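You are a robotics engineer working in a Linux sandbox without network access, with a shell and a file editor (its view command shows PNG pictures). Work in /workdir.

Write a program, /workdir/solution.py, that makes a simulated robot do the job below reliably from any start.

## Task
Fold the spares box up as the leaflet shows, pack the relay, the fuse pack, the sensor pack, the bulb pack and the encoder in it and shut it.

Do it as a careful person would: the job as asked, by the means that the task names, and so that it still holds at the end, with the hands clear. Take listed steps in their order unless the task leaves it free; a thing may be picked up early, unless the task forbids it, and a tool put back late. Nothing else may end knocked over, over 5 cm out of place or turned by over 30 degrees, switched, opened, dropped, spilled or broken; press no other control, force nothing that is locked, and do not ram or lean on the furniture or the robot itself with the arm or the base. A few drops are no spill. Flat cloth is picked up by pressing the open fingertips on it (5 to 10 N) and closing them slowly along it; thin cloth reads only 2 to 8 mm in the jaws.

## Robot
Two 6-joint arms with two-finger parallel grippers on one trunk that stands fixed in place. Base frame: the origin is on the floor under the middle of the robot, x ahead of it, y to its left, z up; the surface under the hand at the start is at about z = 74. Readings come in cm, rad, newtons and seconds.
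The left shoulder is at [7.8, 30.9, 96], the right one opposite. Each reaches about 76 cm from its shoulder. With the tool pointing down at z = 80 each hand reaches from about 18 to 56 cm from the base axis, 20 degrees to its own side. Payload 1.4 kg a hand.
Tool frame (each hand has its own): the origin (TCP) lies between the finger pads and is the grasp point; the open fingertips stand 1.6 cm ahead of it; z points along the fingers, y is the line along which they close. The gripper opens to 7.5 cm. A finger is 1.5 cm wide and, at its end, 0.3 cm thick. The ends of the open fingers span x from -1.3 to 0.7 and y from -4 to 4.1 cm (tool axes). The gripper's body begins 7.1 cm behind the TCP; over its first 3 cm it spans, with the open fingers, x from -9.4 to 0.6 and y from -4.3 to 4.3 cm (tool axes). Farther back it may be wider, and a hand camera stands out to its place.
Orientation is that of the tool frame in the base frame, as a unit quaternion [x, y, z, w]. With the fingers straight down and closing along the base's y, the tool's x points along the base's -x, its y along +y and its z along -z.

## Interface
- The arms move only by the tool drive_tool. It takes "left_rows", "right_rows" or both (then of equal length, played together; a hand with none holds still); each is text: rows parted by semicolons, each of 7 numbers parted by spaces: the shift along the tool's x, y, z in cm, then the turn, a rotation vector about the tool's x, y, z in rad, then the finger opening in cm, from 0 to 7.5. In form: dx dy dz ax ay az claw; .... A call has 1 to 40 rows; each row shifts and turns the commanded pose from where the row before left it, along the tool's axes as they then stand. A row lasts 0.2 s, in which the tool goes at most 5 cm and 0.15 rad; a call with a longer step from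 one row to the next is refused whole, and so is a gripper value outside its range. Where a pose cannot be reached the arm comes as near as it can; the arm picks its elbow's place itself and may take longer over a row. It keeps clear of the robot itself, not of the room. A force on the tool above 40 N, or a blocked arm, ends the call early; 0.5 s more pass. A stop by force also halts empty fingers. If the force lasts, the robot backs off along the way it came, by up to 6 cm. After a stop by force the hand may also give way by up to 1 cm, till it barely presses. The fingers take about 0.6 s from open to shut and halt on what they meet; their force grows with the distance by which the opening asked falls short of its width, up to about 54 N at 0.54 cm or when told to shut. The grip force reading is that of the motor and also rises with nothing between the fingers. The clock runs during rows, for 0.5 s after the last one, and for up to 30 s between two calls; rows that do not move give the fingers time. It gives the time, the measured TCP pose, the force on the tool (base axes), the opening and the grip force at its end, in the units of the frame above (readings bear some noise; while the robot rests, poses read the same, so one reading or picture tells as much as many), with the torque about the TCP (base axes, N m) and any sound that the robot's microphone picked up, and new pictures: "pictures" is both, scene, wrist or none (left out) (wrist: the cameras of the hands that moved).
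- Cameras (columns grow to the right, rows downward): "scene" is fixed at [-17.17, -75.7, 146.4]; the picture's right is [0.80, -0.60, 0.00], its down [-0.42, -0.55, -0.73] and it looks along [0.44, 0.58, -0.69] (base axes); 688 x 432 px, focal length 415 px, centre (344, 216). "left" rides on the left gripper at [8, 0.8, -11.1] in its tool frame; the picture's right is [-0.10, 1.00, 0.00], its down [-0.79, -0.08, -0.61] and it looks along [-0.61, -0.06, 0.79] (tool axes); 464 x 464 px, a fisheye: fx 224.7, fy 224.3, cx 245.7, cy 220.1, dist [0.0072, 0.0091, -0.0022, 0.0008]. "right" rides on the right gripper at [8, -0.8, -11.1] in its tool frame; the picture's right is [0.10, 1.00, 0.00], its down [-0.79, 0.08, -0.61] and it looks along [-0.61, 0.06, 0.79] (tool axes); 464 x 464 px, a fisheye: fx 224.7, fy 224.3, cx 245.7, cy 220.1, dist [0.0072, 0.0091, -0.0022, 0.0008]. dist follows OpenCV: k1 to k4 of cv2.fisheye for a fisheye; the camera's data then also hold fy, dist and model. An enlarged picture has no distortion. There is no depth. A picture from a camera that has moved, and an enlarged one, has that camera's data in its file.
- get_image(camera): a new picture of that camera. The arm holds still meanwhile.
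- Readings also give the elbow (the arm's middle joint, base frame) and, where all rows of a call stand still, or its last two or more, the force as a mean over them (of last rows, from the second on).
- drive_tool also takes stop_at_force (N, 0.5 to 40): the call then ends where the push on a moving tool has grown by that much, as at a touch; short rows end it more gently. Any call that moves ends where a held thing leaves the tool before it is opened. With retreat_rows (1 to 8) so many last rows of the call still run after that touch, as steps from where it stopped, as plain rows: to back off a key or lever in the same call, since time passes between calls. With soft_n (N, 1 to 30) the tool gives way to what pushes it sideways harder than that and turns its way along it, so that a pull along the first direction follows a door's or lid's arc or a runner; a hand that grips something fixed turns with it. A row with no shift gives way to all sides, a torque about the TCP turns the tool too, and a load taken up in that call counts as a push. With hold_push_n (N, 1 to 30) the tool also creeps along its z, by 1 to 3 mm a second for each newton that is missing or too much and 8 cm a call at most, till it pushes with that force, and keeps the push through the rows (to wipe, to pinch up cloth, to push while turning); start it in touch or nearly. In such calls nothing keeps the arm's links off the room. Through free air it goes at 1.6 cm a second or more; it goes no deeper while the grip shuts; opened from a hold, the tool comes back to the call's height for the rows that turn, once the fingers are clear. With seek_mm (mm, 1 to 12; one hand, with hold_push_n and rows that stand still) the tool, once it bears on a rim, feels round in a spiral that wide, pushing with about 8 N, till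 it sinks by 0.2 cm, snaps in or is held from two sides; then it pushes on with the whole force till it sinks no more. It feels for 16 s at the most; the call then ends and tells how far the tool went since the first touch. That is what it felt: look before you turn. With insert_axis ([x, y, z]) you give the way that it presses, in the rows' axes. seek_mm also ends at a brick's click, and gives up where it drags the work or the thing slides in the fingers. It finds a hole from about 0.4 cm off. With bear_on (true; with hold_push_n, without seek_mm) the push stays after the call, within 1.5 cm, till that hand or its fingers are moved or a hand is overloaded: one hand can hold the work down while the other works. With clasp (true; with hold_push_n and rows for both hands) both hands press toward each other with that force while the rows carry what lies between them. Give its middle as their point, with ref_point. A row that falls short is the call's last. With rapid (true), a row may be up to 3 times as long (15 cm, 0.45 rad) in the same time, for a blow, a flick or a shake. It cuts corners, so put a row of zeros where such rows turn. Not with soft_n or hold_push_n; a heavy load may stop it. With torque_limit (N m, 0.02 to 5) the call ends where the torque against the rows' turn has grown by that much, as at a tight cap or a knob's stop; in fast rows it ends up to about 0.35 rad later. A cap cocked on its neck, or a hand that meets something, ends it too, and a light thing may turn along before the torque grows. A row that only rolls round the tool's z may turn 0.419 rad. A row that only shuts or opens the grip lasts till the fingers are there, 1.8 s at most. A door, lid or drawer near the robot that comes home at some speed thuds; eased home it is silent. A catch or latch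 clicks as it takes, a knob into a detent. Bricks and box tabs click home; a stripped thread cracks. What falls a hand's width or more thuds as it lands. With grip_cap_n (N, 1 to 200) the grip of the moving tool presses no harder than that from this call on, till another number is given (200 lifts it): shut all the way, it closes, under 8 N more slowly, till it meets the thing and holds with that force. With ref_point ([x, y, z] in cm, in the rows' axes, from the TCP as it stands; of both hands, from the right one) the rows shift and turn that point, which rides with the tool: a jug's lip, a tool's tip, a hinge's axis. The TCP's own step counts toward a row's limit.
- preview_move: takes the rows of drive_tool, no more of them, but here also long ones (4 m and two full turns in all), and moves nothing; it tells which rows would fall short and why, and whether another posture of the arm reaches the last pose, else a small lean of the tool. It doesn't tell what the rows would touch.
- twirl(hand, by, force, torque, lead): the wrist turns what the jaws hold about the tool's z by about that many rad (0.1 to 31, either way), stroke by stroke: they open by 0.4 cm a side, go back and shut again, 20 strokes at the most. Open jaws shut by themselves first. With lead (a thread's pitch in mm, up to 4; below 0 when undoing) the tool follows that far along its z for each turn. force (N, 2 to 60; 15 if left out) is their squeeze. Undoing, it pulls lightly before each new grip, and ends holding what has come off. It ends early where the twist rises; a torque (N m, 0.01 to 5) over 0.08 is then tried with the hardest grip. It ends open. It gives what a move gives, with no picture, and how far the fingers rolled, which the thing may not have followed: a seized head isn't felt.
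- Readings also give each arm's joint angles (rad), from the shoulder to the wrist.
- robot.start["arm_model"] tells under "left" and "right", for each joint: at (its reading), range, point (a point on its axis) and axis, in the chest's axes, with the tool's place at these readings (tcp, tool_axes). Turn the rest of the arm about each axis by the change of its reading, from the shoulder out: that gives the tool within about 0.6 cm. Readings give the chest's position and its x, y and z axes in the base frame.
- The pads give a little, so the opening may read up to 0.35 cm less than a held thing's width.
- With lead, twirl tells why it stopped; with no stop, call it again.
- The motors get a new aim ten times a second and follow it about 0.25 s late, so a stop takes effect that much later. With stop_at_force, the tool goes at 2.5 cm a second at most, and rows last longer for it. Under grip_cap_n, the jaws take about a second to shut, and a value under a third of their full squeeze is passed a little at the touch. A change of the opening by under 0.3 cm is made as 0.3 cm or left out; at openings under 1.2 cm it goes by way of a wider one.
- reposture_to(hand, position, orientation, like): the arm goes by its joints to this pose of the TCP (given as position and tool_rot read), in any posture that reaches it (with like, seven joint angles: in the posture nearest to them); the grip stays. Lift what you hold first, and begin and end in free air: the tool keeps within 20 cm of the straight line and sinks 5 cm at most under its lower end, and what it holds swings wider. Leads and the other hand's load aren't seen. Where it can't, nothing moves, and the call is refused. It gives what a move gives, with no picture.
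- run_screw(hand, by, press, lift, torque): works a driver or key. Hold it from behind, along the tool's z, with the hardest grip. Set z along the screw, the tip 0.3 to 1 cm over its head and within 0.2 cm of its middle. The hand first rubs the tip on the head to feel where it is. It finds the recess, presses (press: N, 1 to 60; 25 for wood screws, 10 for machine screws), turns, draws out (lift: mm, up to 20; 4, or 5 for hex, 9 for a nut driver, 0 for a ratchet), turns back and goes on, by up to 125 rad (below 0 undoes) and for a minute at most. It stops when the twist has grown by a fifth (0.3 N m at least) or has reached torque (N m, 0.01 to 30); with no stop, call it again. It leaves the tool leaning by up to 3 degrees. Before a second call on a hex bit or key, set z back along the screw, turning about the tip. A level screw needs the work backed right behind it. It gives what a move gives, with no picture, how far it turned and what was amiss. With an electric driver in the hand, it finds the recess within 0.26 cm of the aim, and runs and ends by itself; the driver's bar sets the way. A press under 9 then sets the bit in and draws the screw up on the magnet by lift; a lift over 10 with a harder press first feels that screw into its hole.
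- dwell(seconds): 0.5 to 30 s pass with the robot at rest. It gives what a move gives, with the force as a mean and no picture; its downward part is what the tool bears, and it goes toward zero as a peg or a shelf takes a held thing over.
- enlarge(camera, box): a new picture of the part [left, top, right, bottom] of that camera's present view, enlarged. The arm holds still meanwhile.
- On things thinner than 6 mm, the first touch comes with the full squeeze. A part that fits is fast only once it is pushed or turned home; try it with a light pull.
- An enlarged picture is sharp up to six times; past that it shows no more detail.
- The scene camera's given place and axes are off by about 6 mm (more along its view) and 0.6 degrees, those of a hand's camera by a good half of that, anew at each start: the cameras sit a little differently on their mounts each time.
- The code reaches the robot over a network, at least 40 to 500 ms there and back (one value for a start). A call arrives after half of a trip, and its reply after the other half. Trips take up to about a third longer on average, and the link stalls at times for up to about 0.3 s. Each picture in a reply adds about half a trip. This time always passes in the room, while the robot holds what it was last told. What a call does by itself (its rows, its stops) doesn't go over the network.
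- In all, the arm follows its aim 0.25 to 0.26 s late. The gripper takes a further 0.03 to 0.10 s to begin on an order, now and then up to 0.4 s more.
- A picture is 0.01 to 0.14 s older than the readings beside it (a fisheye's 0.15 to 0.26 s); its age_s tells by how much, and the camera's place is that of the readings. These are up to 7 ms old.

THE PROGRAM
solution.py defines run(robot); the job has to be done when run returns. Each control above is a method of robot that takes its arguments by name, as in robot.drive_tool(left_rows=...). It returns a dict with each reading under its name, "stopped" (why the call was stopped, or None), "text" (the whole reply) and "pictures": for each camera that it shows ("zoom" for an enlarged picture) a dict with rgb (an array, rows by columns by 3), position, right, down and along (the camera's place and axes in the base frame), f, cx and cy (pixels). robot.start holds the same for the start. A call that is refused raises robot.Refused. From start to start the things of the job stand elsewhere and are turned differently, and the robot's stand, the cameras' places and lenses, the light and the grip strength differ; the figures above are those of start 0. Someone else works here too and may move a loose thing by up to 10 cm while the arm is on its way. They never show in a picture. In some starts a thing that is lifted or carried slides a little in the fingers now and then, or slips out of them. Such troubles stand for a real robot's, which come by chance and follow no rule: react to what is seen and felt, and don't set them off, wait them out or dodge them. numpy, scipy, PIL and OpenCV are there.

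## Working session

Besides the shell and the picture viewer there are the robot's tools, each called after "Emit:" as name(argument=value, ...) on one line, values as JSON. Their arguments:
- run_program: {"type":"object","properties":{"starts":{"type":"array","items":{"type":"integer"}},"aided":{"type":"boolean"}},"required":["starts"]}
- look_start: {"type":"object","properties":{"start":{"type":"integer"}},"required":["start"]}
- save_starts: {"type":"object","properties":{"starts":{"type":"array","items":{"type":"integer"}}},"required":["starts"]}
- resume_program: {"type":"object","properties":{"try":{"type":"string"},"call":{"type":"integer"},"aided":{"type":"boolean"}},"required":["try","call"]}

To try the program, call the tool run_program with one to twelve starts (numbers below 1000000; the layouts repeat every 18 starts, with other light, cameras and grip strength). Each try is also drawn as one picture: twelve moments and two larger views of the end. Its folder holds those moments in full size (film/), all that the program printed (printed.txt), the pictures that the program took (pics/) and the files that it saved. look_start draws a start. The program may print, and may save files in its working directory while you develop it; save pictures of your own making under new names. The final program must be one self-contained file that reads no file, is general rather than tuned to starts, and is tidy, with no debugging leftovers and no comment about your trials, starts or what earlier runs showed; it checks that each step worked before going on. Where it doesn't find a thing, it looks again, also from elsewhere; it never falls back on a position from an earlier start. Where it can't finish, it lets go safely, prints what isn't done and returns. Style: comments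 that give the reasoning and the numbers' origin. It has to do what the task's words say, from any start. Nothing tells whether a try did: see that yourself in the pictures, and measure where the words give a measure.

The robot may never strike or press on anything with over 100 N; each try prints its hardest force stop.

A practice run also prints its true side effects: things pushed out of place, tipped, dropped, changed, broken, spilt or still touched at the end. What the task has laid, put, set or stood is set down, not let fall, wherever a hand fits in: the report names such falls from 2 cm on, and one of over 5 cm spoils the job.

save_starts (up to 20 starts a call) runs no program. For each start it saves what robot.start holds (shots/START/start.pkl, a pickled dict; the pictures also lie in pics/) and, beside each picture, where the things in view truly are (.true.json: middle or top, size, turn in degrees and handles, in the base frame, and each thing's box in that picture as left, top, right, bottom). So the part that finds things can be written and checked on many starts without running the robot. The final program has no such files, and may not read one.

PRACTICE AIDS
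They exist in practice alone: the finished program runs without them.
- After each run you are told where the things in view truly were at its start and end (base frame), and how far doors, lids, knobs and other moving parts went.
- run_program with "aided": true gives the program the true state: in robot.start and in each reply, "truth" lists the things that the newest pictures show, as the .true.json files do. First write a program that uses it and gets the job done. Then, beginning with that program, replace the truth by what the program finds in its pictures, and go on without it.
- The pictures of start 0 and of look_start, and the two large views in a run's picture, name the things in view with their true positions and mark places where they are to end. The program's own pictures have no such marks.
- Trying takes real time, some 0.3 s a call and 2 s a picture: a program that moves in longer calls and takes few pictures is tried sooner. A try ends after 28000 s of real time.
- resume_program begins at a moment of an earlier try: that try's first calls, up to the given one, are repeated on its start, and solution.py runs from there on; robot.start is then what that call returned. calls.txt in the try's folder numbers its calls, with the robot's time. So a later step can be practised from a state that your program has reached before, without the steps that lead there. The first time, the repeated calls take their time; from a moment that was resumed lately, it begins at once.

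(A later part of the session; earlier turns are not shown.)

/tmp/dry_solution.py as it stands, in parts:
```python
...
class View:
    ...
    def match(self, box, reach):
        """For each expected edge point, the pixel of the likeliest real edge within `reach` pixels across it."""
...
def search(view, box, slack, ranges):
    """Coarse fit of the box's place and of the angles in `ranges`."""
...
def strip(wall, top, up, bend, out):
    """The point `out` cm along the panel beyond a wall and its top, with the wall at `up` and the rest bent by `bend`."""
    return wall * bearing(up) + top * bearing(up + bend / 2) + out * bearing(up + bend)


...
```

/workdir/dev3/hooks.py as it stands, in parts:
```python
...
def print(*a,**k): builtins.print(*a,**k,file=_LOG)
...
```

```bash
cd /workdir; cut -c1-260 runs/055_start24/log.txt
```

```text
restored /workdir/runs/054_start24/ck_277_s3.pkl 0.000
===== raising the front wall and locking it over the ears
  plan: here None there 3.8 ('Fold', 'top', 0, 49, 'right', 1, -15)
draw ('Hold', 'right side', 'right', 3, -1, 0, 0.0, 2.2, np.int64(0), 0) [ 42.5 -15. ] -145
  look[280 770s] r ok d [ 0.07 -0.12  0.  ] -0.1 at [37.2 -9.9] -146 true (37.7, -9.8, 74.2, -146.0, 0) Rside=75/74 Rfe=88/88 Rbe=95/95 Lside=84/83? Lfe=88/88 Lbe=90/89 cpu0.4
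  look[290 784s] r ok d [-0.19  0.02 -0.01] -0.5 at [ 42.7 -15. ] -146 true (43.0, -14.8, 74.1, -145.0, 0) Rside=77/80 Rfe=89/88 Rbe=95/94 Lside=85/83 Lfe=88/88? Lbe=89/89 cpu0.5
('Fold', 'top', 0, 49, 'right', 1, -15) None cost 2.8
  look[292 790s] r ok d [ 0.06 -0.16 -0.04] 0.7 at [ 42.6 -14.9] -145 true (43.0, -14.8, 74.1, -145.0, 0) Rside=80/80 Rfe=88/88 Rbe=95/94 Lside=85/83 Lfe=88/88 Lbe=90/89 cpu0.3
     edge 6.90: in [-0.9   0.75 -0.25] out [ 5.77  0.82 -0.46] tilt -1.7 op 6.67 g11 F [ 0 -1 28]
   [298] STOP stopped in row 16 (right hand): the held thing left the tool; the commanded pose is now the measured one ([2.0, 1.1, 1.8], [0.3, -1.3, 27.7]) [0.0, -0.1, -0.7] [-0.6, 1.0, -0.3]
     bent: in [-0.59  0.61 -0.27] out [2.63 0.62 3.53] tilt 49.7 op 4.99 g0 F [ 2  3 24]
  look[303 828s] r ok d [0.49 1.2  0.05] -0.2 at [ 42.8 -16.2] -145 true (43.3, -16.1, 74.2, -145.0, 0) top=22/18 inner=26/28 Rside=81/80 Rfe=88/88 Rbe=95/94 Lside=85/83 Lfe=87/88 Lbe=90/89 cpu0.9
  plan: here None there 4.7 ('Roll', 0, -50, 'left', 1, 0)
carry fuse pack ('Carry', 'left', 0, 0, 3) [32.05 21.51] -> [26. 24.]
   seen off by [-0.21 -0.39] -4 at [32.4 21.2] 72 true (32.4, 21.8, 74.9, -107.0, 0, '')
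   width 2.95 tip [0.08 0.19 0.25]
   put off by [0.27 0.36] at [25.6 24.3] 94 true (25.6, 24.5, 74.9, -90.0, 0, '')
carry encoder ('Carry', 'left', 0, 0, 3) [33.3  14.01] -> [26. 14.]
   seen off by [0.36 0.09] 0 at [33.7 14.1] 0 true (33.7, 14.4, 75.2, -2.0, 0, '')
   width 3.64 tip [ 0.5  -0.13  0.8 ]
   put off by [-0.55 -0.31] at [26.3 13.5] 90 true (26.4, 13.7, 75.2, 13.0, 0, '')
draw ('Hold', 'right side', 'right', -3, 1, 0, 0.0, 2.2, np.int64(0), 0) [38.  -7.5] -166
  look[340 906s] r ok d [ 0.03  0.08 -0.  ] -0.1 at [ 42.9 -16.3] -145 true (43.3, -16.1, 74.2, -145.0, 0) top=21/18 inner=26/28 Rside=81/80 Rfe=88/88 Rbe=95/94 Lside=84/83 Lfe=87/88 Lbe=90/89? cpu0.3
  look[349 921s] r ok d [0.04 0.09 0.01] -0.3 at [37.9 -7.7] -166 true (38.4, -7.6, 74.2, -166.0, 0) top=21/18 inner=26/28 Rside=81/80 Rfe=88/88 Rbe=95/94 Lside=84/83? Lfe=88/88 Lbe=90/89 cpu0.4
('Roll', 2, -50, 'left', 1, 0) ('Hold', 'right side', 'right', 3, 1, -36, 18.0, 2.2, np.int64(0), 11) cost 3.2
straighten ('Hold', 'right side', 'right', -3, 1, 0, 0.0, 2.2, np.int64(0), 0)
('Roll', 2, -50, 'left', 1, 0) ('Hold', 'right side', 'right', 3, 1, -36, 18.0, 2.2, np.int64(0), 11) cost 3.2
  look[359 939s] r ok d [0.6  0.14 0.03] -0.1 at [37.4 -8. ] -166 true (37.7, -7.8, 74.2, -166.0, 0) top=22/17 inner=26/28 Rside=82/80 Rfe=88/88 Rbe=96/94 Lside=84/82? Lfe=88/88 Lbe=89/89 cpu0.3
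  look[363 946s] l ok d [ 0.87  0.27 -0.09] -0.9 at [36.6 -8.5] -167 true (37.0, -7.9, 74.1, -166.0, 0) top=20/17 inner=25/28 Rside=84/91 Rfe=88/88 Rbe=96/94 Lside=85/82? Lfe=88/88 Lbe=89/89? cpu0.3
     swayed: in [0.81 0.18 1.88] out [1.02 0.18 1.84] tilt -9.8 op 0.22 g60 F [ 2  2 14]
     under: in [6.91 0.59 2.51] out [7.07 0.59 2.32] tilt -49.9 op 0.24 g0 F [-1  5  1]
     up: in [1.07 0.03 5.68] out [4.47 0.16 1.99] tilt -47.4 op 5.02 g3 F [-5 13  5]
     righted: in [0.2  0.49 2.03] out [0.42 0.49 2.03] tilt -0.7 op 0.22 g60 F [-2 -2 18]
     up: in [-0.82  0.31  4.4 ] out [2.77 0.49 1.59] tilt -38.0 op 4.56 g1 F [-2  8  6]
   FAILED the front wall does not come up
  look[380 980s] l ok d [-0.02  0.8   0.06] -1.6 at [36.8 -9.3] -169 true (37.2, -8.9, 74.1, -168.0, 0) front=4/1 top=44/54 inner=39/30 Rside=81/80 Rfe=87/88 Rbe=96/94 Lside=85/82 Lfe=87/88 Lbe=89/89 cpu2.0
   FAILED the hands can't get to the box
  look[382 1012s] l ok d [-0.01 -0.04 -0.  ] -0.1 at [36.8 -9.2] -169 true (37.2, -8.9, 74.1, -168.0, 0) front=4/1 top=43/54 inner=40/30 Rside=81/80 Rfe=86/88 Rbe=96/94 Lside=85/82 Lfe=87/88 Lbe=89/89 cpu2.4
   FAILED the hands can't get to the box
  look[384 1045s] l ok d [-0.02 -0.02 -0.01] 0.1 at [36.8 -9.2] -169 true (37.2, -8.9, 74.1, -168.0, 0) front=3/1 top=43/54 inner=40/30 Rside=80/80 Rfe=86/88 Rbe=96/94 Lside=85/82 Lfe=87/88 Lbe=89/89 cpu3.0
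   FAILED the hands can't get to the box
  look[386 1077s] l ok d [ 0.05 -0.07 -0.02] -0.1 at [36.8 -9.1] -169 true (37.2, -8.9, 74.1, -168.0, 0) front=2/1 top=45/54 inner=40/30 Rside=80/80 Rfe=86/88 Rbe=96/94 Lside=85/82 Lfe=87/88 Lbe=90/89 cpu3.2
   FAILED the hands can't get to the box
  look[388 1109s] l ok d [-0.09  0.09  0.07] 0.1 at [36.9 -9.2] -169 true (37.2, -8.9, 74.1, -168.0, 0) front=2/1 top=45/54 inner=40/30 Rside=80/80 Rfe=86/88 Rbe=96/94 Lside=85/82 Lfe=87/88 Lbe=90/89 cpu2.5
   FAILED the hands can't get to the box
  look[390 1141s] l ok d [-0.03 -0.09 -0.05] -0.0 at [36.9 -9.1] -169 true (37.2, -8.9, 74.1, -168.0, 0) front=2/1 top=45/54 inner=40/30 Rside=80/80 Rfe=86/88 Rbe=96/94 Lside=85/82 Lfe=87/88 Lbe=90/89 cpu2.5
   FAILED the hands can't get to the box
  look[392 1174s] l ok d [-0.02 -0.01 -0.02] 0.0 at [36.9 -9.1] -169 true (37.2, -8.9, 74.1, -168.0, 0) front=2/1 top=45/54 inner=40/30 Rside=80/80 Rfe=86/88 Rbe=96/94 Lside=86/82 Lfe=86/88 Lbe=90/89 cpu3.1
   FAILED the hands can't get to the box
Traceback (most recent call last):
  File "solution.py", line 2421, in run
    proceed(job,k,LAST);print('ALL DONE');builtins.print('ALL DONE',job.hands.clicks)
    ~~~~~~~^^^^^^^^^^^^
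  File "solution.py", line 2411, in proceed
    step()
    ~~~~^^
  File "solution.py", line 2030, in close_front
    self.until(lambda: self.box["front"] >= 80 and (hands.clicks >= 2 or len(presses) > 5), once, review, 8)
    ~~~~~~~~~~^^^^^^^^^^^^^^^^^^^^^^^^^^^^^^^^^^^^^^^^^^^^^^^^^^^^^^^^^^^^^^^^^^^^^^^^^^^^^^^^^^^^^^^^^^^^^^
  File "solution.py", line 1581, in until
    step()
    ~~~~^^
  File "solution.py", line 2017, in once
    self.roll()
    ~~~~~~~~~^^
  File "solution.py", line 1978, in roll
    self.plan(*choices)
    ~~~~~~~~~^^^^^^^^^^
  File "solution.py", line 1707, in plan
    raise Failed("the hands can't get to the box")
<run_path>.Failed: the hands can't get to the box

END 1207s
```

View /workdir/runs/055_start24/film.png

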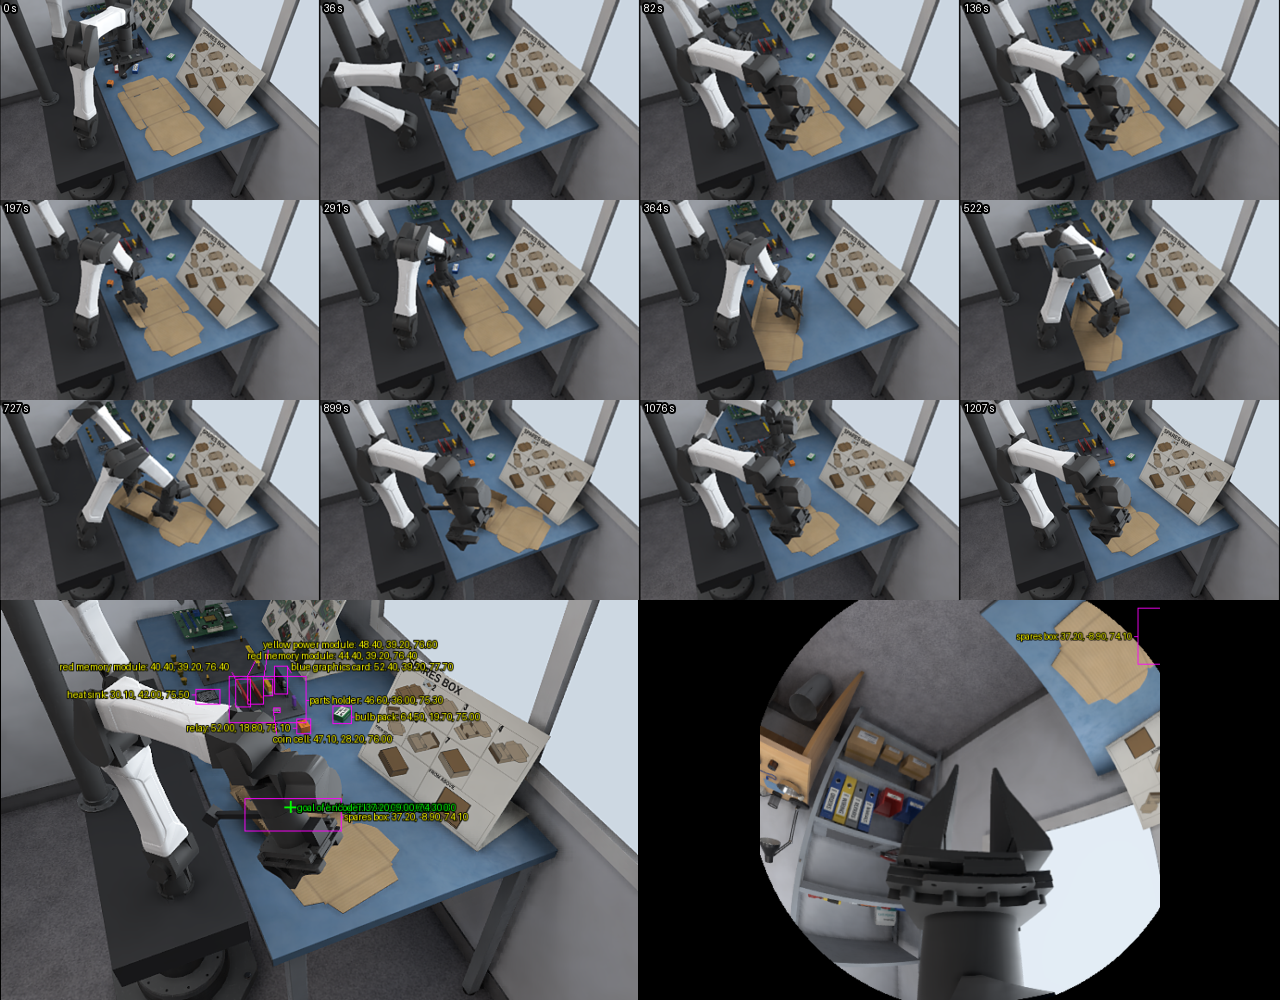

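```bash
cd /workdir/tools; cat rolls2.py; for r in 054 053 050; do PYTHONPATH=.:$PYTHONPATH python rolls2.py $r 1 2>&1 | cut -c1-230; done
```

```text
import re,sys,glob
for f in sorted(glob.glob('/workdir/runs/%s_start*/log.txt'%sys.argv[1])):
    L=open(f).read().split('\n');n=0
    for i,l in enumerate(L):
        if l.strip().startswith('swayed') or (sys.argv[1]=='049' and l.strip().startswith('under')):
            n+=1
            if n>int(sys.argv[2]): break
            way=[x for x in L[:i] if x.startswith("('Roll")][-1];look=[x for x in L[:i] if 'look[' in x][-1]
            after=next((j for j in range(i,len(L)) if 'look[' in L[j] and ' ok ' in L[j]),len(L)-1)
            g=lambda s:' '.join(re.findall(r'(?:front|top|inner|Rfe|Lfe|Rside|Lside)=[-\d]+/[-\d]+',s)).replace('side','s')
            print(f.split('/')[-2],re.sub(r"[' ]|18.0|2.2|Hold|Roll|cost.*",'',way),g(look))
            print('      ',' '.join(re.sub(r' +',' ',x[:x.index('out')].strip()).replace(': in','') for x in L[i:after] if re.match(r' +(under|up):',x)),'| sq',[re.search(r'op (\S+)',x)[1] for x in L[i:after] if 'squeeze' in x],'clicks',sum(x.count('click') for x in L[i:after]),'->',g(L[after]).split('Rs')[0],[x[10:40] for x in L[i:after+2] if 'FAILED' in x])
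054_start19 (,2,-50,left,1,-30)(,leftside,right,3,1,0,,,np.int64(0),11) top=13/24 inner=11/2 Rs=83/82 Rfe=82/82 Ls=87/90 Lfe=84/73
       under [8.59 0.19 1.19] up [ 1.55 -0.27 8.12] up [-1.28 -0.13 8.52] | sq ['1.15', '1.10', '1.28', '1.28', '0.86', '0.97', '0.90'] clicks 0 -> front=92/90 top=90/77 inner=90/102  []
054_start21 (,-2,-50,left,1,-30)(,leftside,right,3,-1,36,,,np.int64(0),11) top=14/19 inner=13/5 Rs=83/82 Rfe=89/90 Ls=88/90 Lfe=90/90
       under [8.44 0.34 0.98] up [ 1.49 -0.09 8.25] up [-1.31 0.27 8.04] | sq ['1.26', '1.21', '1.39', '1.43', '0.88', '0.94', '0.90'] clicks 0 -> front=90/90 top=90/78 inner=90/101  []
054_start22 (,0,-50,left,1,-30)(,leftside,right,3,-1,24,,,np.int64(0),11) front=-4/0 top=18/26 inner=16/5 Rs=83/82 Rfe=81/82 Ls=84/90 Lfe=89/89
       under [7.65 0.67 0.85] up [0.8 0.14 7.39] up [-1.93 0.32 7.07] | sq ['1.12', '1.10', '1.21', '1.44', '0.86', '0.94', '0.90'] clicks 0 -> front=92/90 top=90/78 inner=90/101  []
054_start24 (,2,-50,left,1,0)(,rightside,right,3,1,-36,,,np.int64(0),11) top=17/12 inner=24/28 Rs=84/91 Rfe=88/88 Ls=85/82 Lfe=88/88
       under [8.05 0.55 1.45] up [1.28 0.75 6.89] up [0.48 0.52 5.3 ] | sq [] clicks 0 -> top=27/22 inner=28/31  ['the front wall does not come u']
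054_start25 (,-2,-50,left,1,-30)(,leftside,right,3,-1,36,,,np.int64(0),11) top=12/19 inner=9/2 Rs=84/84 Rfe=92/91 Ls=82/91 Lfe=90/90
       under [8.51 1.07 0.97] up [1.44 0.49 7.92] up [-1.71 0.61 8.38] | sq ['1.15', '1.15', '1.41', '1.60', '1.12', '1.15', '0.90'] clicks 0 -> front=93/90 top=90/77 inner=90/102  []
054_start28 (,-2,-50,left,1,-30)(,leftside,right,3,-1,36,,,np.int64(0),11) top=16/24 inner=9/-0 Rs=83/80 Rfe=87/88 Ls=83/90 Lfe=84/84
       under [8.19 0.49 1.16] up [ 1.3 -0.1 8.42] up [-1.86 0.4 8.34] | sq ['1.33', '1.33', '1.87', '2.30', '1.87', '0.97', '0.90'] clicks 0 -> front=51/52 top=54/49 inner=65/60  ['the front wall springs open']
054_start30 (,-2,-50,left,1,-30)(,leftside,right,3,-1,36,,,np.int64(0),11) top=17/26 inner=12/3 Rs=85/84 Rfe=81/83 Ls=81/89 Lfe=84/84
       under [8.28 0.2 0.97] up [ 1.77 -0.19 7.47] up [-1.37 -0.01 7.59] | sq ['1.12', '1.09', '1.38', '1.51', '0.96', '1.01', '0.91'] clicks 0 -> front=90/90 top=90/79 inner=90/100  []
054_start34 (,2,-50,left,1,-30)(,leftside,right,3,1,0,,,np.int64(0),11) top=16/23 inner=10/4 Rs=85/80 Rfe=85/86 Ls=81/89 Lfe=90/90
       under [8.3 0.13 1.35] up [1.16 0.02 8.04] up [-1.94 0.1 8.51] | sq ['1.11', '0.89', '0.96', '0.93'] clicks 2 -> front=92/89 top=90/84 inner=90/95  []
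054_start35 (,-2,-50,left,1,-30)(,leftside,right,3,-1,36,,,np.int64(0),11) top=16/19 inner=6/2 Rs=83/83 Rfe=89/90 Ls=86/90 Lfe=86/85
       under [8.4 0.55 0.69] up [ 1.69 -0.04 8.42] up [-1.61 0.31 8.5 ] | sq ['1.10', '1.08', '1.31', '1.40', '0.94', '1.01', '0.90'] clicks 0 -> front=90/90 top=90/78 inner=90/101  []
054_start41 (,-2,-50,left,1,-30)(,leftside,right,3,-1,36,,,np.int64(0),11) top=17/22 inner=10/4 Rs=83/84 Rfe=92/91 Ls=86/90 Lfe=87/88
       under [8.18 0.76 0.94] up [1.59 0.18 7.55] up [-1.55 0.51 7.51] | sq ['1.37', '1.38', '2.08', '2.42', '1.80', '0.98', '0.90'] clicks 0 -> front=92/90 top=90/79 inner=90/100  []
054_start45 (,2,-50,left,1,15)(,rightside,right,3,1,-36,,,np.int64(0),11) top=17/23 inner=10/3 Rs=88/90 Rfe=86/87 Ls=81/82 Lfe=89/90
       under [ 8.55 -0.37 0.95] up [1.38 0.15 7.89] up [-1.61 -0.02 8.31] | sq ['1.10', '1.05', '0.94', '0.90'] clicks 2 -> front=91/89 top=90/85 inner=90/94  []
053_start0 (,2,-50,left,1,-30)(,leftside,right,3,-1,24,,,np.int64(0),11) top=13/19 inner=8/1 Rs=83/86 Rfe=95/86 Ls=82/90 Lfe=89/76
       under [9.06 0.44 0.9 ] up [1.85 0.4 7.73] up [-1.4 0.31 8.19] | sq ['1.10', '1.03', '1.14', '1.14', '0.88', '0.97', '0.90'] clicks 0 -> front=90/90 top=90/78 inner=90/101  []
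053_start10 (,-2,-50,left,1,-30)(,leftside,right,3,-1,36,,,np.int64(0),11) top=21/27 inner=10/4 Rs=86/81 Rfe=92/93 Ls=85/90 Lfe=85/84
       under [7.79 0.36 1.02] up [ 1.22 -0.4 8.06] up [-1.91 -0.16 8.01] | sq ['1.16', '1.16', '1.54', '1.78', '0.89', '0.92', '0.89'] clicks 0 -> front=89/90 top=90/79 inner=90/100  []
053_start11 (,2,-50,left,1,-30)(,leftside,right,3,1,0,,,np.int64(0),11) top=13/21 inner=10/3 Rs=82/82 Rfe=84/84 Ls=87/89 Lfe=88/87
       under [8.68 0.15 1.24] up [ 1.15 -0.13 8.47] up [-1.68 0.1 8.9 ] | sq ['1.09', '1.04', '1.20', '1.26', '0.87', '0.98', '0.90'] clicks 0 -> front=92/90 top=90/77 inner=90/102  []
053_start13 (,-2,-50,left,1,-15)(,rightside,right,3,1,-36,,,np.int64(0),11) top=10/18 inner=14/6 Rs=84/90 Rfe=89/90 Ls=87/81 Lfe=86/86
       under [8.72 0.04 1.26] up [1.2 0.08 8.49] up [-1.9 -0.02 9.13] | sq ['1.15', '1.11', '1.37', '1.52', '1.15', '1.22', '0.93'] clicks 0 -> front=89/90 top=90/76 inner=90/103  []
053_start14 (,2,-50,left,1,-30)(,leftside,right,3,-1,24,,,np.int64(0),11) top=15/20 inner=7/2 Rs=82/82 Rfe=84/84 Ls=84/90 Lfe=90/90
       under [8.77 0.7 1.05] up [1.7 0.41 7.52] up [-1.45 0.25 7.96] | sq ['1.10', '1.06', '1.22', '1.41', '0.95', '0.99', '0.91'] clicks 0 -> front=92/90 top=90/79 inner=90/100  []
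053_start15 (,0,-50,left,1,-30)(,leftside,right,3,-1,36,,,np.int64(0),11) top=23/17 inner=23/29 Rs=82/81 Rfe=93/89 Ls=88/89 Lfe=93/91
       under [7.07 0.44 0.87] up [1.46 0.89 5.35] up [-0.75 0.81 5.61] | sq [] clicks 0 -> front=52/53 top=49/31 inner=1/25  ['the inner wall does not go dow']
053_start2 (,2,-50,left,1,0)(,rightside,right,3,1,-36,,,np.int64(0),11) top=18/26 inner=14/4 Rs=88/90 Rfe=97/95 Ls=83/80 Lfe=88/88
       under [ 8.23 -0.05 0.97] up [1.64 0.37 6.93] up [-0.92 0.34 6.88] | sq ['1.22', '1.06', '1.06', '1.06', '1.02', '0.92', '0.92'] clicks 0 -> front=56/52 top=48/30 inner=47/65  ['the front wall springs open']
053_start23 (,-2,-50,left,1,-30)(,leftside,right,3,-1,36,,,np.int64(0),11) top=15/20 inner=7/1 Rs=77/80 Rfe=93/92 Ls=84/89 Lfe=88/86
       under [8.54 0.77 0.08] up [1.77 0.16 7.98] up [-1.84 0.46 7.83] | sq ['1.25', '1.19', '1.39', '1.55', '0.92', '0.92', '0.89'] clicks 0 -> front=89/90 top=90/77 inner=90/102  []
053_start7 (,-2,-50,left,1,-30)(,leftside,right,3,-1,36,,,np.int64(0),11) top=22/29 inner=12/4 Rs=84/85 Rfe=91/90 Ls=87/91 Lfe=87/86
       under [7.61 0.41 1.01] up [1.18 0. 7.32] up [-1.74 0.23 7.22] | sq ['1.18', '1.18', '1.63', '1.74', '1.44', '1.41', '0.89'] clicks 0 -> front=92/90 top=90/70 inner=90/105  []
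053_start8 (,-2,-50,left,1,-30)(,leftside,right,3,-1,36,,,np.int64(0),11) top=19/22 inner=9/6 Rs=80/81 Rfe=94/92 Ls=86/90 Lfe=85/84
       under [8.9 0.64 0.06] up [ 1.77 -0.06 7.34] up [-1.64 0.14 7.35] | sq ['1.16', '1.12', '1.28', '1.56', '0.88', '0.92', '0.90'] clicks 0 -> front=91/90 top=90/78 inner=90/101  []
053_start9 (,-2,-50,left,1,-30)(,leftside,right,3,-1,36,,,np.int64(0),11) top=19/27 inner=11/3 Rs=84/82 Rfe=92/90 Ls=82/90 Lfe=90/89
       under [7.94 0.42 0.88] up [ 1.01 -0.27 8.06] up [-2. 0.18 7.81] | sq ['1.39', '1.39', '2.36', '2.57', '2.11', '0.97', '0.88'] clicks 0 -> front=52/52 top=53/46 inner=47/56  ['the front wall springs open']
050_start1 (,2,-50,left,1,-30)(,leftside,right,3,1,0,,,11) top=11/19 inner=12/6 Rs=84/82 Rfe=85/85 Ls=82/90 Lfe=85/85
       under [8.81 0.2 1.36] up [ 1.48 -0.19 8.29] up [-1.96 -0.04 9.07] | sq ['1.16', '1.16', '1.35', '1.35', '0.86', '0.99', '0.89'] clicks 0 -> front=92/90 top=90/77 inner=90/102  []
050_start12 (,2,-50,left,1,0)(,rightside,right,3,1,-36,,,11) top=19/28 inner=14/3 Rs=90/91 Rfe=91/91 Ls=83/82 Lfe=87/87
       under [8.63 0.21 1.45] up [1.39 0.94 7.44] up [-1.74 0.54 7.64] | sq ['1.10', '1.03', '0.91', '0.91'] clicks 2 -> front=90/89 top=90/88 inner=90/91  []
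050_start13 (,2,-50,left,1,0)(,rightside,right,3,1,-36,,,11) top=12/5 inner=18/26 Rs=87/91 Rfe=96/96 Ls=86/86 Lfe=85/85
       under [8.35 0.05 1.47] up [0.93 0.2 7.91] up [-2.18 0.11 8.42] | sq ['1.07', '0.85', '0.85', '0.85', '0.81', '1.00', '0.85'] clicks 0 -> front=52/52 top=46/33 inner=65/74  ['the front wall springs open']
050_start14 (,2,-50,left,1,-30)(,leftside,right,3,1,0,,,11) top=24/28 inner=15/5 Rs=83/84 Rfe=83/83 Ls=84/90 Lfe=94/64
       under [8.09 1.03 1.47] up [0.36 0.33 8.31] up [-2.76 0.48 8.56] | sq ['0.00'] clicks 0 -> front=1/0 top=18/28 inner=18/5  ['the front wall is not between ']
050_start15 (,0,-50,left,1,-30)(,leftside,right,3,-1,24,,,11) top=18/13 inner=30/38 Rs=83/82 Rfe=94/92 Ls=83/90 Lfe=94/93
       under [7.31 0.44 2.45] up [ 1.42 -0.26 7.58] up [-0.18 -0.46 6.5 ] | sq [] clicks 0 -> front=-2/0 top=29/14 inner=36/46  ['the front wall does not come u']
050_start16 (,-2,-50,left,1,-15)(,rightside,right,3,1,-36,,,11) top=14/23 inner=10/1 Rs=81/91 Rfe=85/84 Ls=83/82 Lfe=89/88
       under [ 8.4 -0.01 1.64] up [1.18 0.03 8.16] up [-2.26 0.03 9.01] | sq ['0.58', '0.51', '0.26'] clicks 0 -> front=51/50 top=15/21 inner=11/3  ['the front wall is not between ']
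050_start17 (,-2,-50,left,1,-30)(,leftside,right,3,-1,36,,,11) top=20/21 inner=13/11 Rs=81/84 Rfe=94/89 Ls=86/90 Lfe=84/84
       under [8.08 0.55 1.54] up [1. 0. 8.34] up [-2.25 0.06 8.29] | sq ['1.07', '1.07', '1.33', '1.44', '0.93', '0.93', '0.89'] clicks 0 -> front=90/90 top=90/78 inner=90/101  []
050_start23 (,-2,-50,left,1,-30)(,leftside,right,3,-1,36,,,11) top=17/23 inner=8/2 Rs=80/82 Rfe=92/92 Ls=82/89 Lfe=87/86
       under [8.26 0.64 0.87] up [ 1.64 -0.13 8.12] up [-1.76 0.13 8.19] | sq ['1.12', '1.12', '1.52', '1.62', '1.09', '1.06', '0.89'] clicks 0 -> front=90/90 top=90/77 inner=90/102  []
050_start27 (,2,-50,left,1,0)(,rightside,right,3,1,-36,,,11) top=15/26 inner=13/2 Rs=84/91 Rfe=90/91 Ls=82/82 Lfe=87/88
       under [8.8 0.39 1.81] up [1.37 0.6 8.52] up [-1.58 0.56 8.75] | sq ['1.09', '0.92', '1.02', '1.05', '0.85', '0.99', '0.88'] clicks 0 -> front=89/90 top=90/74 inner=90/105  []
050_start3 (,-2,-50,left,1,-30)(,leftside,right,3,-1,36,,,11) top=13/24 inner=17/4 Rs=79/81 Rfe=93/87 Ls=88/90 Lfe=81/80
       under [8.23 1.2 1.45] up [1.29 0.12 8. ] up [-1.65 0.36 8.08] | sq ['1.29', '1.28', '1.55', '1.77', '1.43', '1.43', '1.21'] clicks 0 -> front=73/52 top=47/46 inner=37/60  ['the front wall springs open']
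050_start6 (,-2,-50,left,1,-30)(,leftside,right,3,-1,36,,,11) top=19/26 inner=13/6 Rs=81/82 Rfe=88/90 Ls=88/90 Lfe=88/88
       under [8.02 1.14 1.4 ] up [1.24 0.37 7.76] up [-1.9 0.56 7.82] | sq ['1.16', '1.09', '1.39', '1.35', '0.92', '0.99', '0.89'] clicks 0 -> front=90/90 top=90/78 inner=90/101  []
```

```bash
cd /workdir; cat > /tmp/tops.py <<'E'
import re,glob
for f in sorted(glob.glob('/workdir/runs/05[0345]_start*/log.txt')):
    L=open(f).read().split('\n')
    for i,l in enumerate(L):
        if l.startswith("('Fold', 'top'"):
            j=next((j for j in range(i,len(L)) if L[j].strip().startswith('edge')),None)
            if j is None: continue
            k=next(k for k in range(j,len(L)) if 'look[' in L[k] and ' ok ' in L[k])
            g=lambda s:' '.join(re.findall(r'(?:top|inner)=[-\d]+/[-\d]+',s))
            sq=lambda s:re.sub(r' +',' ',s.strip())
            print(f.split('/')[-2][:11].replace('start',''),re.sub(r"[' ]|Fold|top|None.*",'',l),' | '.join(sq(x)[:78] if 'STOP' not in x else 'STOP'+re.search(r'row (\d+)',x)[1] for x in L[j:k] if re.match(r' +(edge|bent)',x) or 'STOP' in x).replace('tilt','t'),'->',re.search(r'd (\[.*?\])',L[k])[1],g(L[k]))
E
python /tmp/tops.py
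```

```text
050_1 (,,1,49,right,1,-15) edge 6.90: in [-0.56 0.62 -0.14] out [ 5.41 0.59 -0.37] t -2.2 op 5.97 g5 F | STOP15 | bent: in [-0.27 0.58 -0.2 ] out [2.92 0.53 3.46] t 48.7 op 4.85 g0 F [-1 8  -> [ 0.7   1.72 -0.04] top=9/11 inner=9/4
050_1 (,,1,49,right,1,-15) edge 6.90: in [-1.85 0.65 -0.3 ] out [ 4.74 0.67 -0.44] t -1.1 op 6.60 g9 F | STOP15 | bent: in [-0.81 0.2 -0.26] out [2.22 0.24 3.01] t 47.3 op 4.46 g0 F [-3 6 2 -> [ 0.88  1.97 -0.02] top=14/19 inner=14/6
050_12 (,,1,49,right,1,-15) edge 6.90: in [-1.11 0.81 -0.14] out [ 5.68 0.82 -0.36] t -1.8 op 6.80 g7 F | STOP16 | bent: in [-0.71 0.41 0.01] out [2.69 0.38 3.75] t 47.7 op 5.05 g0 F [-2 3 2 -> [-0.16  1.3  -0.  ] top=12/17 inner=9/1
050_12 (,,1,49,right,1,-15) edge 6.90: in [-2.02 0.74 -0.14] out [ 4.78 0.75 -0.32] t -1.5 op 6.80 g9 F | bent: in [-1.24 0.41 0.16] out [2.44 0.4 3.51] t 42.2 op 4.98 g7 F [ 2 0 26 -> [0.01 1.11 0.06] top=21/28 inner=15/3
050_13 (,,-1,49,right,1,-15) edge 6.90: in [-1.13 0.57 -0.2 ] out [ 5.71 0.56 -0.42] t -1.8 op 6.85 g9 F | bent: in [-1.03 0.24 -0.06] out [2.58 0.16 3.85] t 47.1 op 5.33 g4 F [ 0 3  -> [-0.2   0.5   0.06] top=14/5 inner=20/26
050_14 (,,0,42,right,1,0) edge 6.90: in [-1.06 0.36 -0.61] out [ 5.55 0.36 -0.87] t -2.3 op 6.61 g12  | bent: in [-0.98 0.45 -0.62] out [3.5 0.46 2.84] t 37.7 op 5.66 g8 F [-3 3 2 -> [-0.03 -0.25  0.02] top=16/16 inner=7/3
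050_14 (,,0,49,right,1,-15) edge 6.90: in [-1.84 0.92 -0.58] out [ 4.62 0.92 -0.67] t -0.8 op 6.46 g14  | bent: in [-1.29 0.87 -0.46] out [2.3 0.83 2.81] t 42.3 op 4.86 g8 F [-2 6 2 -> [ 0.    0.83 -0.04] top=22/28 inner=15/5
050_15 (,,1,42,left,1,-15) edge 6.90: in [-0.96 0.72 -0.11] out [ 5.71 0.73 -0.27] t -1.4 op 6.67 g13  | bent: in [-1. 0.57 0.14] out [3.36 0.53 3.67] t 38.8 op 5.61 g7 F [ 0 2 28] -> [ 0.03 -0.34  0.02] top=7/10 inner=13/10
050_15 (,,1,42,left,1,-15) edge 6.90: in [-1.8 0.82 -0.17] out [ 5.1 0.81 -0.32] t -1.2 op 6.90 g12 F  | bent: in [-1.61 0.63 0.13] out [2.14 0.57 3.32] t 40.2 op 4.92 g7 F [-6 4 2 -> [-0.01 -0.23  0.  ] top=20/13 inner=32/38
050_16 (,,1,49,right,1,-15) edge 6.90: in [-0.67 0.94 -0.26] out [ 5.83 0.99 -0.45] t -1.6 op 6.50 g8 F | STOP15 | bent: in [-0.28 0.5 0.09] out [3.05 0.43 3.74] t 47.4 op 4.93 g0 F [-3 2 29 -> [-0.01  1.14  0.  ] top=10/14 inner=6/0
050_16 (,,1,49,right,1,-15) edge 6.90: in [-1.78 0.7 -0.22] out [ 5.04 0.73 -0.35] t -1.0 op 6.82 g8 F  | STOP15 | bent: in [-0.49 0.5 0.11] out [2.58 0.46 3.51] t 47.7 op 4.58 g0 F [-4 3 25 -> [-0.22  1.82 -0.01] top=16/23 inner=12/1
050_17 (,,1,49,left,1,-15) edge 6.90: in [-0.68 0.86 -0.64] out [ 6.02 0.9 -0.78] t -1.1 op 6.70 g10 F | STOP16 | bent: in [-0.33 0.64 -0.43] out [2.95 0.51 3.49] t 49.8 op 5.11 g0 F [ 3 4  -> [-0.45  1.65  0.07] top=13/16 inner=6/0
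050_17 (,,1,49,left,1,-15) edge 6.90: in [-1.38 0.82 -0.64] out [ 5.17 0.79 -0.58] t 0.5 op 6.55 g10 F | STOP15 | bent: in [-0.71 0.56 -0.5 ] out [2.18 0.43 2.81] t 48.5 op 4.40 g0 F [ 0 8  -> [-0.41  1.99  0.01] top=21/22 inner=13/11
050_23 (,,1,49,left,1,-15) edge 6.90: in [-1.09 0.94 -0.35] out [ 5.77 0.9 -0.52] t -1.5 op 6.86 g10 F | STOP16 | bent: in [-0.69 0.68 -0.26] out [2.73 0.56 3.45] t 47.0 op 5.05 g0 F [ 2 5  -> [-0.43  0.61  0.07] top=12/15 inner=6/1
050_23 (,,1,49,left,1,-15) edge 6.90: in [-1.66 1. -0.51] out [ 4.94 0.95 -0.58] t -0.8 op 6.60 g13 F  | STOP15 | bent: in [-0.76 0.58 -0.3 ] out [2.32 0.5 3.1 ] t 47.6 op 4.59 g0 F [ 1 7 2 -> [ 0.11  1.36 -0.01] top=18/23 inner=10/2
050_27 (,,0,49,right,1,-15) edge 6.90: in [-0.78 0.72 -0.34] out [ 5.71 0.73 -0.52] t -1.5 op 6.49 g12  | STOP15 | STOP1 | bent: in [ 0.02 0.82 -0.17] out [3.34 0.75 3.61] t 48.5 op 5.03 g0 F [-4 5  -> [ 0.2  -0.02 -0.  ] top=7/13 inner=7/1
050_27 (,,0,49,right,1,-15) edge 6.90: in [-1.64 0.81 -0.38] out [ 5.05 0.89 -0.52] t -1.0 op 6.70 g13  | STOP15 | STOP1 | bent: in [-0.82 0.74 -0.27] out [2.37 0.69 3.3 ] t 48.1 op 4.79 g0 F [ 1 2  -> [0.15 1.3  0.01] top=16/26 inner=14/2
050_3 (,,1,49,left,1,-15) edge 6.90: in [-1.09 1.1 -0.41] out [ 5.79 1.06 -0.61] t -1.8 op 6.89 g12 F | bent: in [-0.92 0.49 0.06] out [2.66 0.39 4.11] t 48.3 op 5.41 g12 F [ 1 0  -> [-0.44  0.35  0.02] top=15/24 inner=20/4
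050_6 (,,1,42,left,1,-15) edge 6.90: in [-0.41 0.68 -0.49] out [ 5.89 0.67 -0.65] t -1.4 op 6.30 g9 F | bent: in [-0.15 0.3 -0.03] out [3.65 0.21 3.34] t 41.3 op 5.08 g4 F [-5 6 2 -> [-0.14 -0.47  0.06] top=10/15 inner=9/3
050_6 (,,1,42,left,1,-15) edge 6.90: in [-1.41 0.87 -0.34] out [ 5.06 0.87 -0.45] t -1.0 op 6.47 g12  | bent: in [-0.67 0.54 -0.07] out [2.91 0.48 3.1 ] t 41.4 op 4.79 g6 F [-1 4  -> [-0.02 -0.04  0.04] top=20/26 inner=14/6
053_0 (,,-1,49,right,1,-15) edge 6.90: in [-1.16 0.52 0.07] out [ 5.44 0.5 -0.15] t -2.0 op 6.60 g13 F  | bent: in [-1.11 1.35 -0.25] out [2.47 1.28 3.38] t 45.2 op 5.10 g0 F [-3 1  -> [0.16 0.51 0.05] top=12/10 inner=4/-0
053_0 (,,-1,49,right,1,-15) edge 6.90: in [-2.09 0.25 0.13] out [ 4.73 0.27 -0.02] t -1.2 op 6.82 g8 F  | STOP15 | bent: in [-0.96 0.77 -0.07] out [2.33 0.73 3.39] t 46.3 op 4.77 g0 F [ 1 6  -> [0.53 1.78 0.03] top=15/19 inner=10/1
053_10 (,,1,49,left,1,-15) edge 6.90: in [-0.88 1.13 -0.62] out [ 5.57 1.08 -0.84] t -2.0 op 6.45 g12  | STOP15 | bent: in [-0.35 0.35 -0.47] out [2.93 0.25 3.15] t 47.6 op 4.89 g0 F [ 0 8  -> [-0.25  1.33  0.07] top=10/12 inner=3/-1
053_10 (,,1,49,left,1,-15) edge 6.90: in [-1.53 1.27 -0.74] out [ 4.81 1.28 -0.84] t -0.9 op 6.35 g13  | STOP14 | bent: in [-0.68 0.35 -0.54] out [2.47 0.24 2.9 ] t 47.2 op 4.67 g0 F [ 4 -1 -> [-0.05  1.51 -0.01] top=15/19 inner=7/-0
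053_10 (,,1,49,left,1,-15) edge 6.90: in [-1.86 1.23 -0.73] out [ 4.65 1.22 -0.84] t -1.0 op 6.51 g14  | bent: in [-0.75 0.67 -0.43] out [2.58 0.56 2.79] t 43.6 op 4.64 g12 F [ 0 7 -> [-0.03  0.08  0.05] top=22/27 inner=11/4
053_11 (,,1,49,right,1,-15) edge 6.90: in [-1.38 0.54 -0.29] out [ 5.39 0.53 -0.54] t -2.1 op 6.78 g8 F | bent: in [-1.09 0.52 -0.36] out [2.49 0.46 3.58] t 47.5 op 5.32 g6 F [-2 0  -> [ 0.84  1.04 -0.03] top=15/21 inner=13/3
053_13 (,,1,49,right,1,-15) edge 6.90: in [-1.09 0.66 -0.25] out [ 5.64 0.71 -0.48] t -1.8 op 6.73 g7 F | STOP16 | bent: in [-0.81 0.19 -0.17] out [2.59 0.24 3.64] t 48.5 op 5.11 g0 F [-1 4  -> [0.6  1.53 0.05] top=13/16 inner=9/4
053_13 (,,0,49,right,1,0) edge 6.90: in [-1.97 0.23 -0.33] out [ 5.02 0.22 -0.49] t -1.3 op 6.99 g13  | STOP13 -> [-2.33  2.06 -0.02] top=11/18 inner=15/6
053_14 (,,0,49,right,1,-15) edge 6.90: in [-1. 0.79 -0.44] out [ 5.6 0.86 -0.65] t -1.7 op 6.61 g14 F [ | bent: in [-0.57 0.51 -0.19] out [3.05 0.5 3.59] t 46.2 op 5.24 g4 F [-1 3 2 -> [0.01 0.44 0.  ] top=17/20 inner=10/2
053_15 (,,0,49,left,1,-30) edge 6.90: in [-0.92 0.63 0.03] out [ 5.94 0.66 -0.11] t -1.1 op 6.86 g8 F  | STOP16 | bent: in [-0.68 0.53 0.12] out [2.6 0.55 3.96] t 49.6 op 5.05 g0 F [ 1 1 26 -> [1.04 1.2  0.03] top=24/17 inner=25/29
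053_2 (,,-1,49,right,1,-15) edge 6.90: in [-1.25 0.17 0.07] out [ 4.96 0.2 -0.47] t -4.9 op 6.24 g16 F  | bent: in [-1.36 -0.15 0.05] out [ 1.95 -0.18 3.56] t 46.6 op 4.82 g0 F [-4  -> [-1.93  0.6  -0.05] top=9/9 inner=5/-1
053_2 (,,0,49,right,1,-15) edge 6.90: in [-1.68 0.61 0.07] out [ 4.95 0.66 -0.08] t -1.2 op 6.63 g15 F | bent: in [-1.18 0.23 0.18] out [2.27 0.27 4.08] t 48.6 op 5.21 g11 F [-4 -1 -> [0.43 1.01 0.01] top=21/26 inner=16/4
053_23 (,,1,49,left,1,-15) edge 6.90: in [-0.72 0.5 -0.32] out [ 5.88 0.47 -0.5 ] t -1.6 op 6.60 g8 F  | STOP15 | bent: in [-0.07 0.71 -0.24] out [3.52 0.56 3.45] t 45.4 op 5.15 g0 F [-1 8  -> [-0.02 -0.08 -0.02] top=8/12 inner=6/0
053_23 (,,1,49,left,1,-15) edge 6.90: in [-1.46 0.82 -0.43] out [ 4.88 0.82 -0.57] t -1.3 op 6.34 g15  | STOP14 | bent: in [-0.63 0.75 -0.31] out [2.43 0.63 3.01] t 47.0 op 4.52 g0 F [ 1 3  -> [-0.19  1.31  0.05] top=16/20 inner=8/1
053_7 (,,0,42,left,1,-15) edge 6.90: in [-0.79 1.21 -0.55] out [ 6.02 1.18 -0.7 ] t -1.3 op 6.81 g14  | bent: in [-0.92 0.77 -0.1 ] out [3.24 0.64 3.57] t 41.1 op 5.55 g5 F [ 1 -1 -> [-0.07 -0.42  0.07] top=14/18 inner=8/2
053_7 (,,0,42,left,1,-15) edge 6.90: in [-1.64 1.12 -0.37] out [ 5.09 1.08 -0.49] t -1.1 op 6.73 g14  | bent: in [-1.17 0.6 -0.12] out [2.44 0.52 3. ] t 40.6 op 4.77 g7 F [-1 5 25 -> [-0.08  0.4   0.09] top=23/29 inner=13/4
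053_8 (,,1,42,left,1,-15) edge 6.90: in [-0.99 1.01 -0.78] out [ 5.83 1.05 -0.97] t -1.5 op 6.82 g11  | bent: in [-0.9 0.71 -0.44] out [3.27 0.63 3.16] t 40.6 op 5.52 g6 F [-3 5 2 -> [ 0.12 -0.26  0.05] top=15/18 inner=7/2
053_8 (,,1,42,left,1,-15) edge 6.90: in [-1.62 0.88 -0.82] out [ 4.92 0.89 -0.96] t -1.1 op 6.54 g11  | bent: in [-1.18 0.58 -0.53] out [2.63 0.53 2.64] t 39.7 op 4.96 g7 F [ 0 1  -> [ 0.07  0.69 -0.  ] top=20/22 inner=10/6
053_9 (,,1,42,left,1,-15) edge 6.90: in [-0.77 0.68 -0.44] out [ 5.99 0.68 -0.59] t -1.3 op 6.77 g10  | STOP14 | bent: in [-0.6 0.38 -0.2 ] out [3.33 0.27 3.4 ] t 42.3 op 5.33 g0 F [-1 6 2 -> [-0.02 -0.24  0.08] top=8/13 inner=5/-0
053_9 (,,1,42,left,1,-15) edge 6.90: in [-1.39 0.26 -0.28] out [ 5.09 0.19 -0.2 ] t 0.5 op 6.48 g13 F | STOP13 | bent: in [-0.7 0.27 -0.18] out [2.86 0.12 3.16] t 42.7 op 4.88 g0 F [ 3 1 2 -> [0.03 0.27 0.03] top=10/15 inner=7/0
053_9 (,,1,42,left,1,-15) edge 6.90: in [-1.48 0.92 -0.44] out [ 5.13 0.9 -0.51] t -0.6 op 6.61 g13 F | bent: in [-0.87 0.68 -0.27] out [2.89 0.61 3.06] t 41.3 op 5.02 g5 F [-2 5  -> [-0.04 -0.04 -0.02] top=20/27 inner=13/3
054_19 (,,1,49,right,1,-15) edge 6.90: in [-0.77 0.7 -0.19] out [ 5.63 0.69 -0.42] t -2.1 op 6.41 g9 F  | STOP15 | bent: in [-0.37 0.69 -0.41] out [3. 0.69 3.19] t 47.0 op 4.93 g0 F [ 1 7 23 -> [ 0.94  1.39 -0.03] top=12/15 inner=7/0
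054_19 (,,1,49,right,1,0) edge 6.90: in [-1.88 0.1 -0.28] out [ 4.91 0.11 -0.41] t -1.0 op 6.79 g13 F | STOP15 | bent: in [-0.81 -0.02 -0.31] out [2.41 0.08 3.02] t 46.0 op 4.64 g0 F [-3 7 -> [0.09 0.36 0.02] top=15/24 inner=13/2
054_21 (,,0,49,left,1,-15) edge 6.90: in [-0.84 1.38 -0.51] out [ 5.68 1.35 -0.69] t -1.6 op 6.53 g10  | STOP15 | bent: in [-0.49 0.18 -0.04] out [2.93 0.11 3.71] t 47.4 op 5.07 g0 F [ 3 3  -> [-0.33  0.8   0.06] top=10/15 inner=8/0
054_21 (,,0,49,left,1,-15) edge 6.90: in [-1.59 1.2 -0.26] out [ 4.9 1.19 -0.33] t -0.6 op 6.49 g13 F  | STOP15 | bent: in [-0.8 0.22 -0.1 ] out [2.17 0.16 3.3 ] t 48.7 op 4.52 g0 F [ 2 5 2 -> [-0.16  1.86  0.06] top=15/20 inner=14/5
054_22 (,,1,49,left,1,-15) edge 6.90: in [-1.23 1.01 -0.52] out [ 5.31 0.98 -0.79] t -2.4 op 6.55 g12  | STOP15 | bent: in [-0.83 0.27 -0.49] out [2.56 0.13 3.09] t 46.2 op 4.93 g0 F [ 5 -2 -> [-0.01  1.12  0.17] top=8/14 inner=8/-0
054_22 (,,1,49,left,1,-15) edge 6.90: in [-1.85 1.43 -0.69] out [ 4.72 1.4 -0.81] t -1.1 op 6.57 g12 F | bent: in [-0.76 0.79 -0.48] out [2.45 0.67 3.05] t 47.3 op 4.77 g5 F [ 3 -1 -> [ 0.04  0.09 -0.01] top=16/26 inner=19/5
054_24 (,,0,49,right,1,-15) edge 6.90: in [-0.88 0.86 -0.43] out [ 5.79 0.92 -0.64] t -1.7 op 6.68 g12  | STOP16 | bent: in [-0.65 0.47 -0.2 ] out [2.6 0.47 3.66] t 49.9 op 5.04 g0 F [-2 3 2 -> [0.41 1.11 0.1 ] top=18/12 inner=25/28
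054_25 (,,0,49,right,1,-15) edge 6.90: in [-1.05 0.68 -0.42] out [ 5.56 0.74 -0.7 ] t -2.3 op 6.62 g9 F | bent: in [-1.08 1.09 -0.53] out [2.61 1.06 3.2 ] t 45.2 op 5.25 g3 F [-2 2  -> [ 0.02  0.63 -0.05] top=13/19 inner=10/2
054_28 (,,1,42,left,1,-15) edge 6.90: in [-0.59 0.88 -0.77] out [ 5.84 0.88 -0.94] t -1.6 op 6.44 g11  | bent: in [-0.41 0.45 -0.46] out [3.59 0.34 2.91] t 39.9 op 5.23 g4 F [ 3 0  -> [ 0.02 -0.57  0.02] top=10/16 inner=7/-1
054_28 (,,1,42,left,1,-15) edge 6.90: in [-1.44 1.3 -0.76] out [ 4.92 1.25 -0.87] t -1.1 op 6.36 g12 F | STOP12 | STOP1 | bent: in [-0.6 0.57 -0.5 ] out [3.13 0.41 2.58] t 39.2 op 4.84 g0 F [-1 3 2 -> [ 0.03 -0.25  0.08] top=14/20 inner=6/-1
054_28 (,,1,42,left,1,-15) edge 6.90: in [-1.69 1.35 -0.84] out [ 4.86 1.29 -0.98] t -1.3 op 6.55 g9 F | STOP13 | bent: in [-0.75 0.63 -0.62] out [2.76 0.46 2.47] t 40.9 op 4.68 g0 F [ 2 2  -> [ 0.19  0.08 -0.06] top=16/24 inner=10/-0
054_30 (,,1,42,left,1,-15) edge 6.90: in [-0.76 0.84 -0.47] out [ 5.74 0.85 -0.63] t -1.4 op 6.50 g12  | bent: in [-0.56 0.38 -0.13] out [3.45 0.33 3.23] t 39.8 op 5.23 g4 F [ 3 -1 -> [-0.12 -0.33  0.14] top=10/15 inner=7/1
054_30 (,,1,42,left,1,-15) edge 6.90: in [-1.61 0.95 -0.53] out [ 4.97 0.89 -0.66] t -1.2 op 6.58 g12  | bent: in [-1.11 0.47 -0.28] out [2.68 0.37 2.94] t 40.0 op 4.97 g6 F [ 3 -2 -> [ 0.08  0.22 -0.  ] top=18/26 inner=12/3
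054_34 (,,0,49,right,1,-15) edge 6.90: in [-0.9 0.78 -0.4 ] out [ 5.9 0.82 -0.61] t -1.7 op 6.81 g11 F  | bent: in [-0.92 0.32 -0.01] out [2.79 0.26 4.12] t 48.0 op 5.55 g10 F [-2 - -> [-0.1   0.36  0.02] top=18/23 inner=12/4
054_35 (,,1,49,left,1,-15) edge 6.90: in [-0.61 0.52 -0.65] out [ 5.65 0.56 -0.8 ] t -1.3 op 6.26 g13  | bent: in [-0.17 0.19 -0.44] out [3.06 0.14 3.24] t 48.6 op 4.90 g3 F [ 1 6  -> [-0.62  1.84 -0.02] top=18/19 inner=8/2
054_41 (,,1,42,left,1,-15) edge 6.90: in [-0.84 0.25 -0.26] out [ 5.83 0.22 -0.41] t -1.3 op 6.67 g12  | bent: in [-0.74 -0.16 -0.1 ] out [ 3.52 -0.18 3.31] t 38.6 op 5.46 g4 F [-1 -> [-0.1  -0.35  0.07] top=13/16 inner=7/2
054_41 (,,1,42,left,1,-15) edge 6.90: in [-1.57 0.83 -0.44] out [ 5.05 0.81 -0.55] t -1.0 op 6.62 g15  | STOP13 | STOP1 | bent: in [-0.74 0.4 -0.19] out [2.89 0.34 2.95] t 40.7 op 4.80 g0 F [-1 2 2 -> [ 0.21 -0.18 -0.05] top=18/22 inner=11/4
054_45 (,,-1,49,right,1,-15) edge 6.90: in [-0.98 0.96 -0.51] out [ 5.82 1. -0.71] t -1.6 op 6.80 g11 F  | bent: in [-1.06 0.72 -0.38] out [2.69 0.64 3.73] t 47.4 op 5.56 g14 F [-3 - -> [ 0.15  0.17 -0.01] top=18/23 inner=11/3
055_24 (,,0,49,right,1,-15) edge 6.90: in [-0.9 0.75 -0.25] out [ 5.77 0.82 -0.46] t -1.7 op 6.67 g11 F | STOP16 | bent: in [-0.59 0.61 -0.27] out [2.63 0.62 3.53] t 49.7 op 4.99 g0 F [ 2 3  -> [0.49 1.2  0.05] top=22/18 inner=26/28
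```

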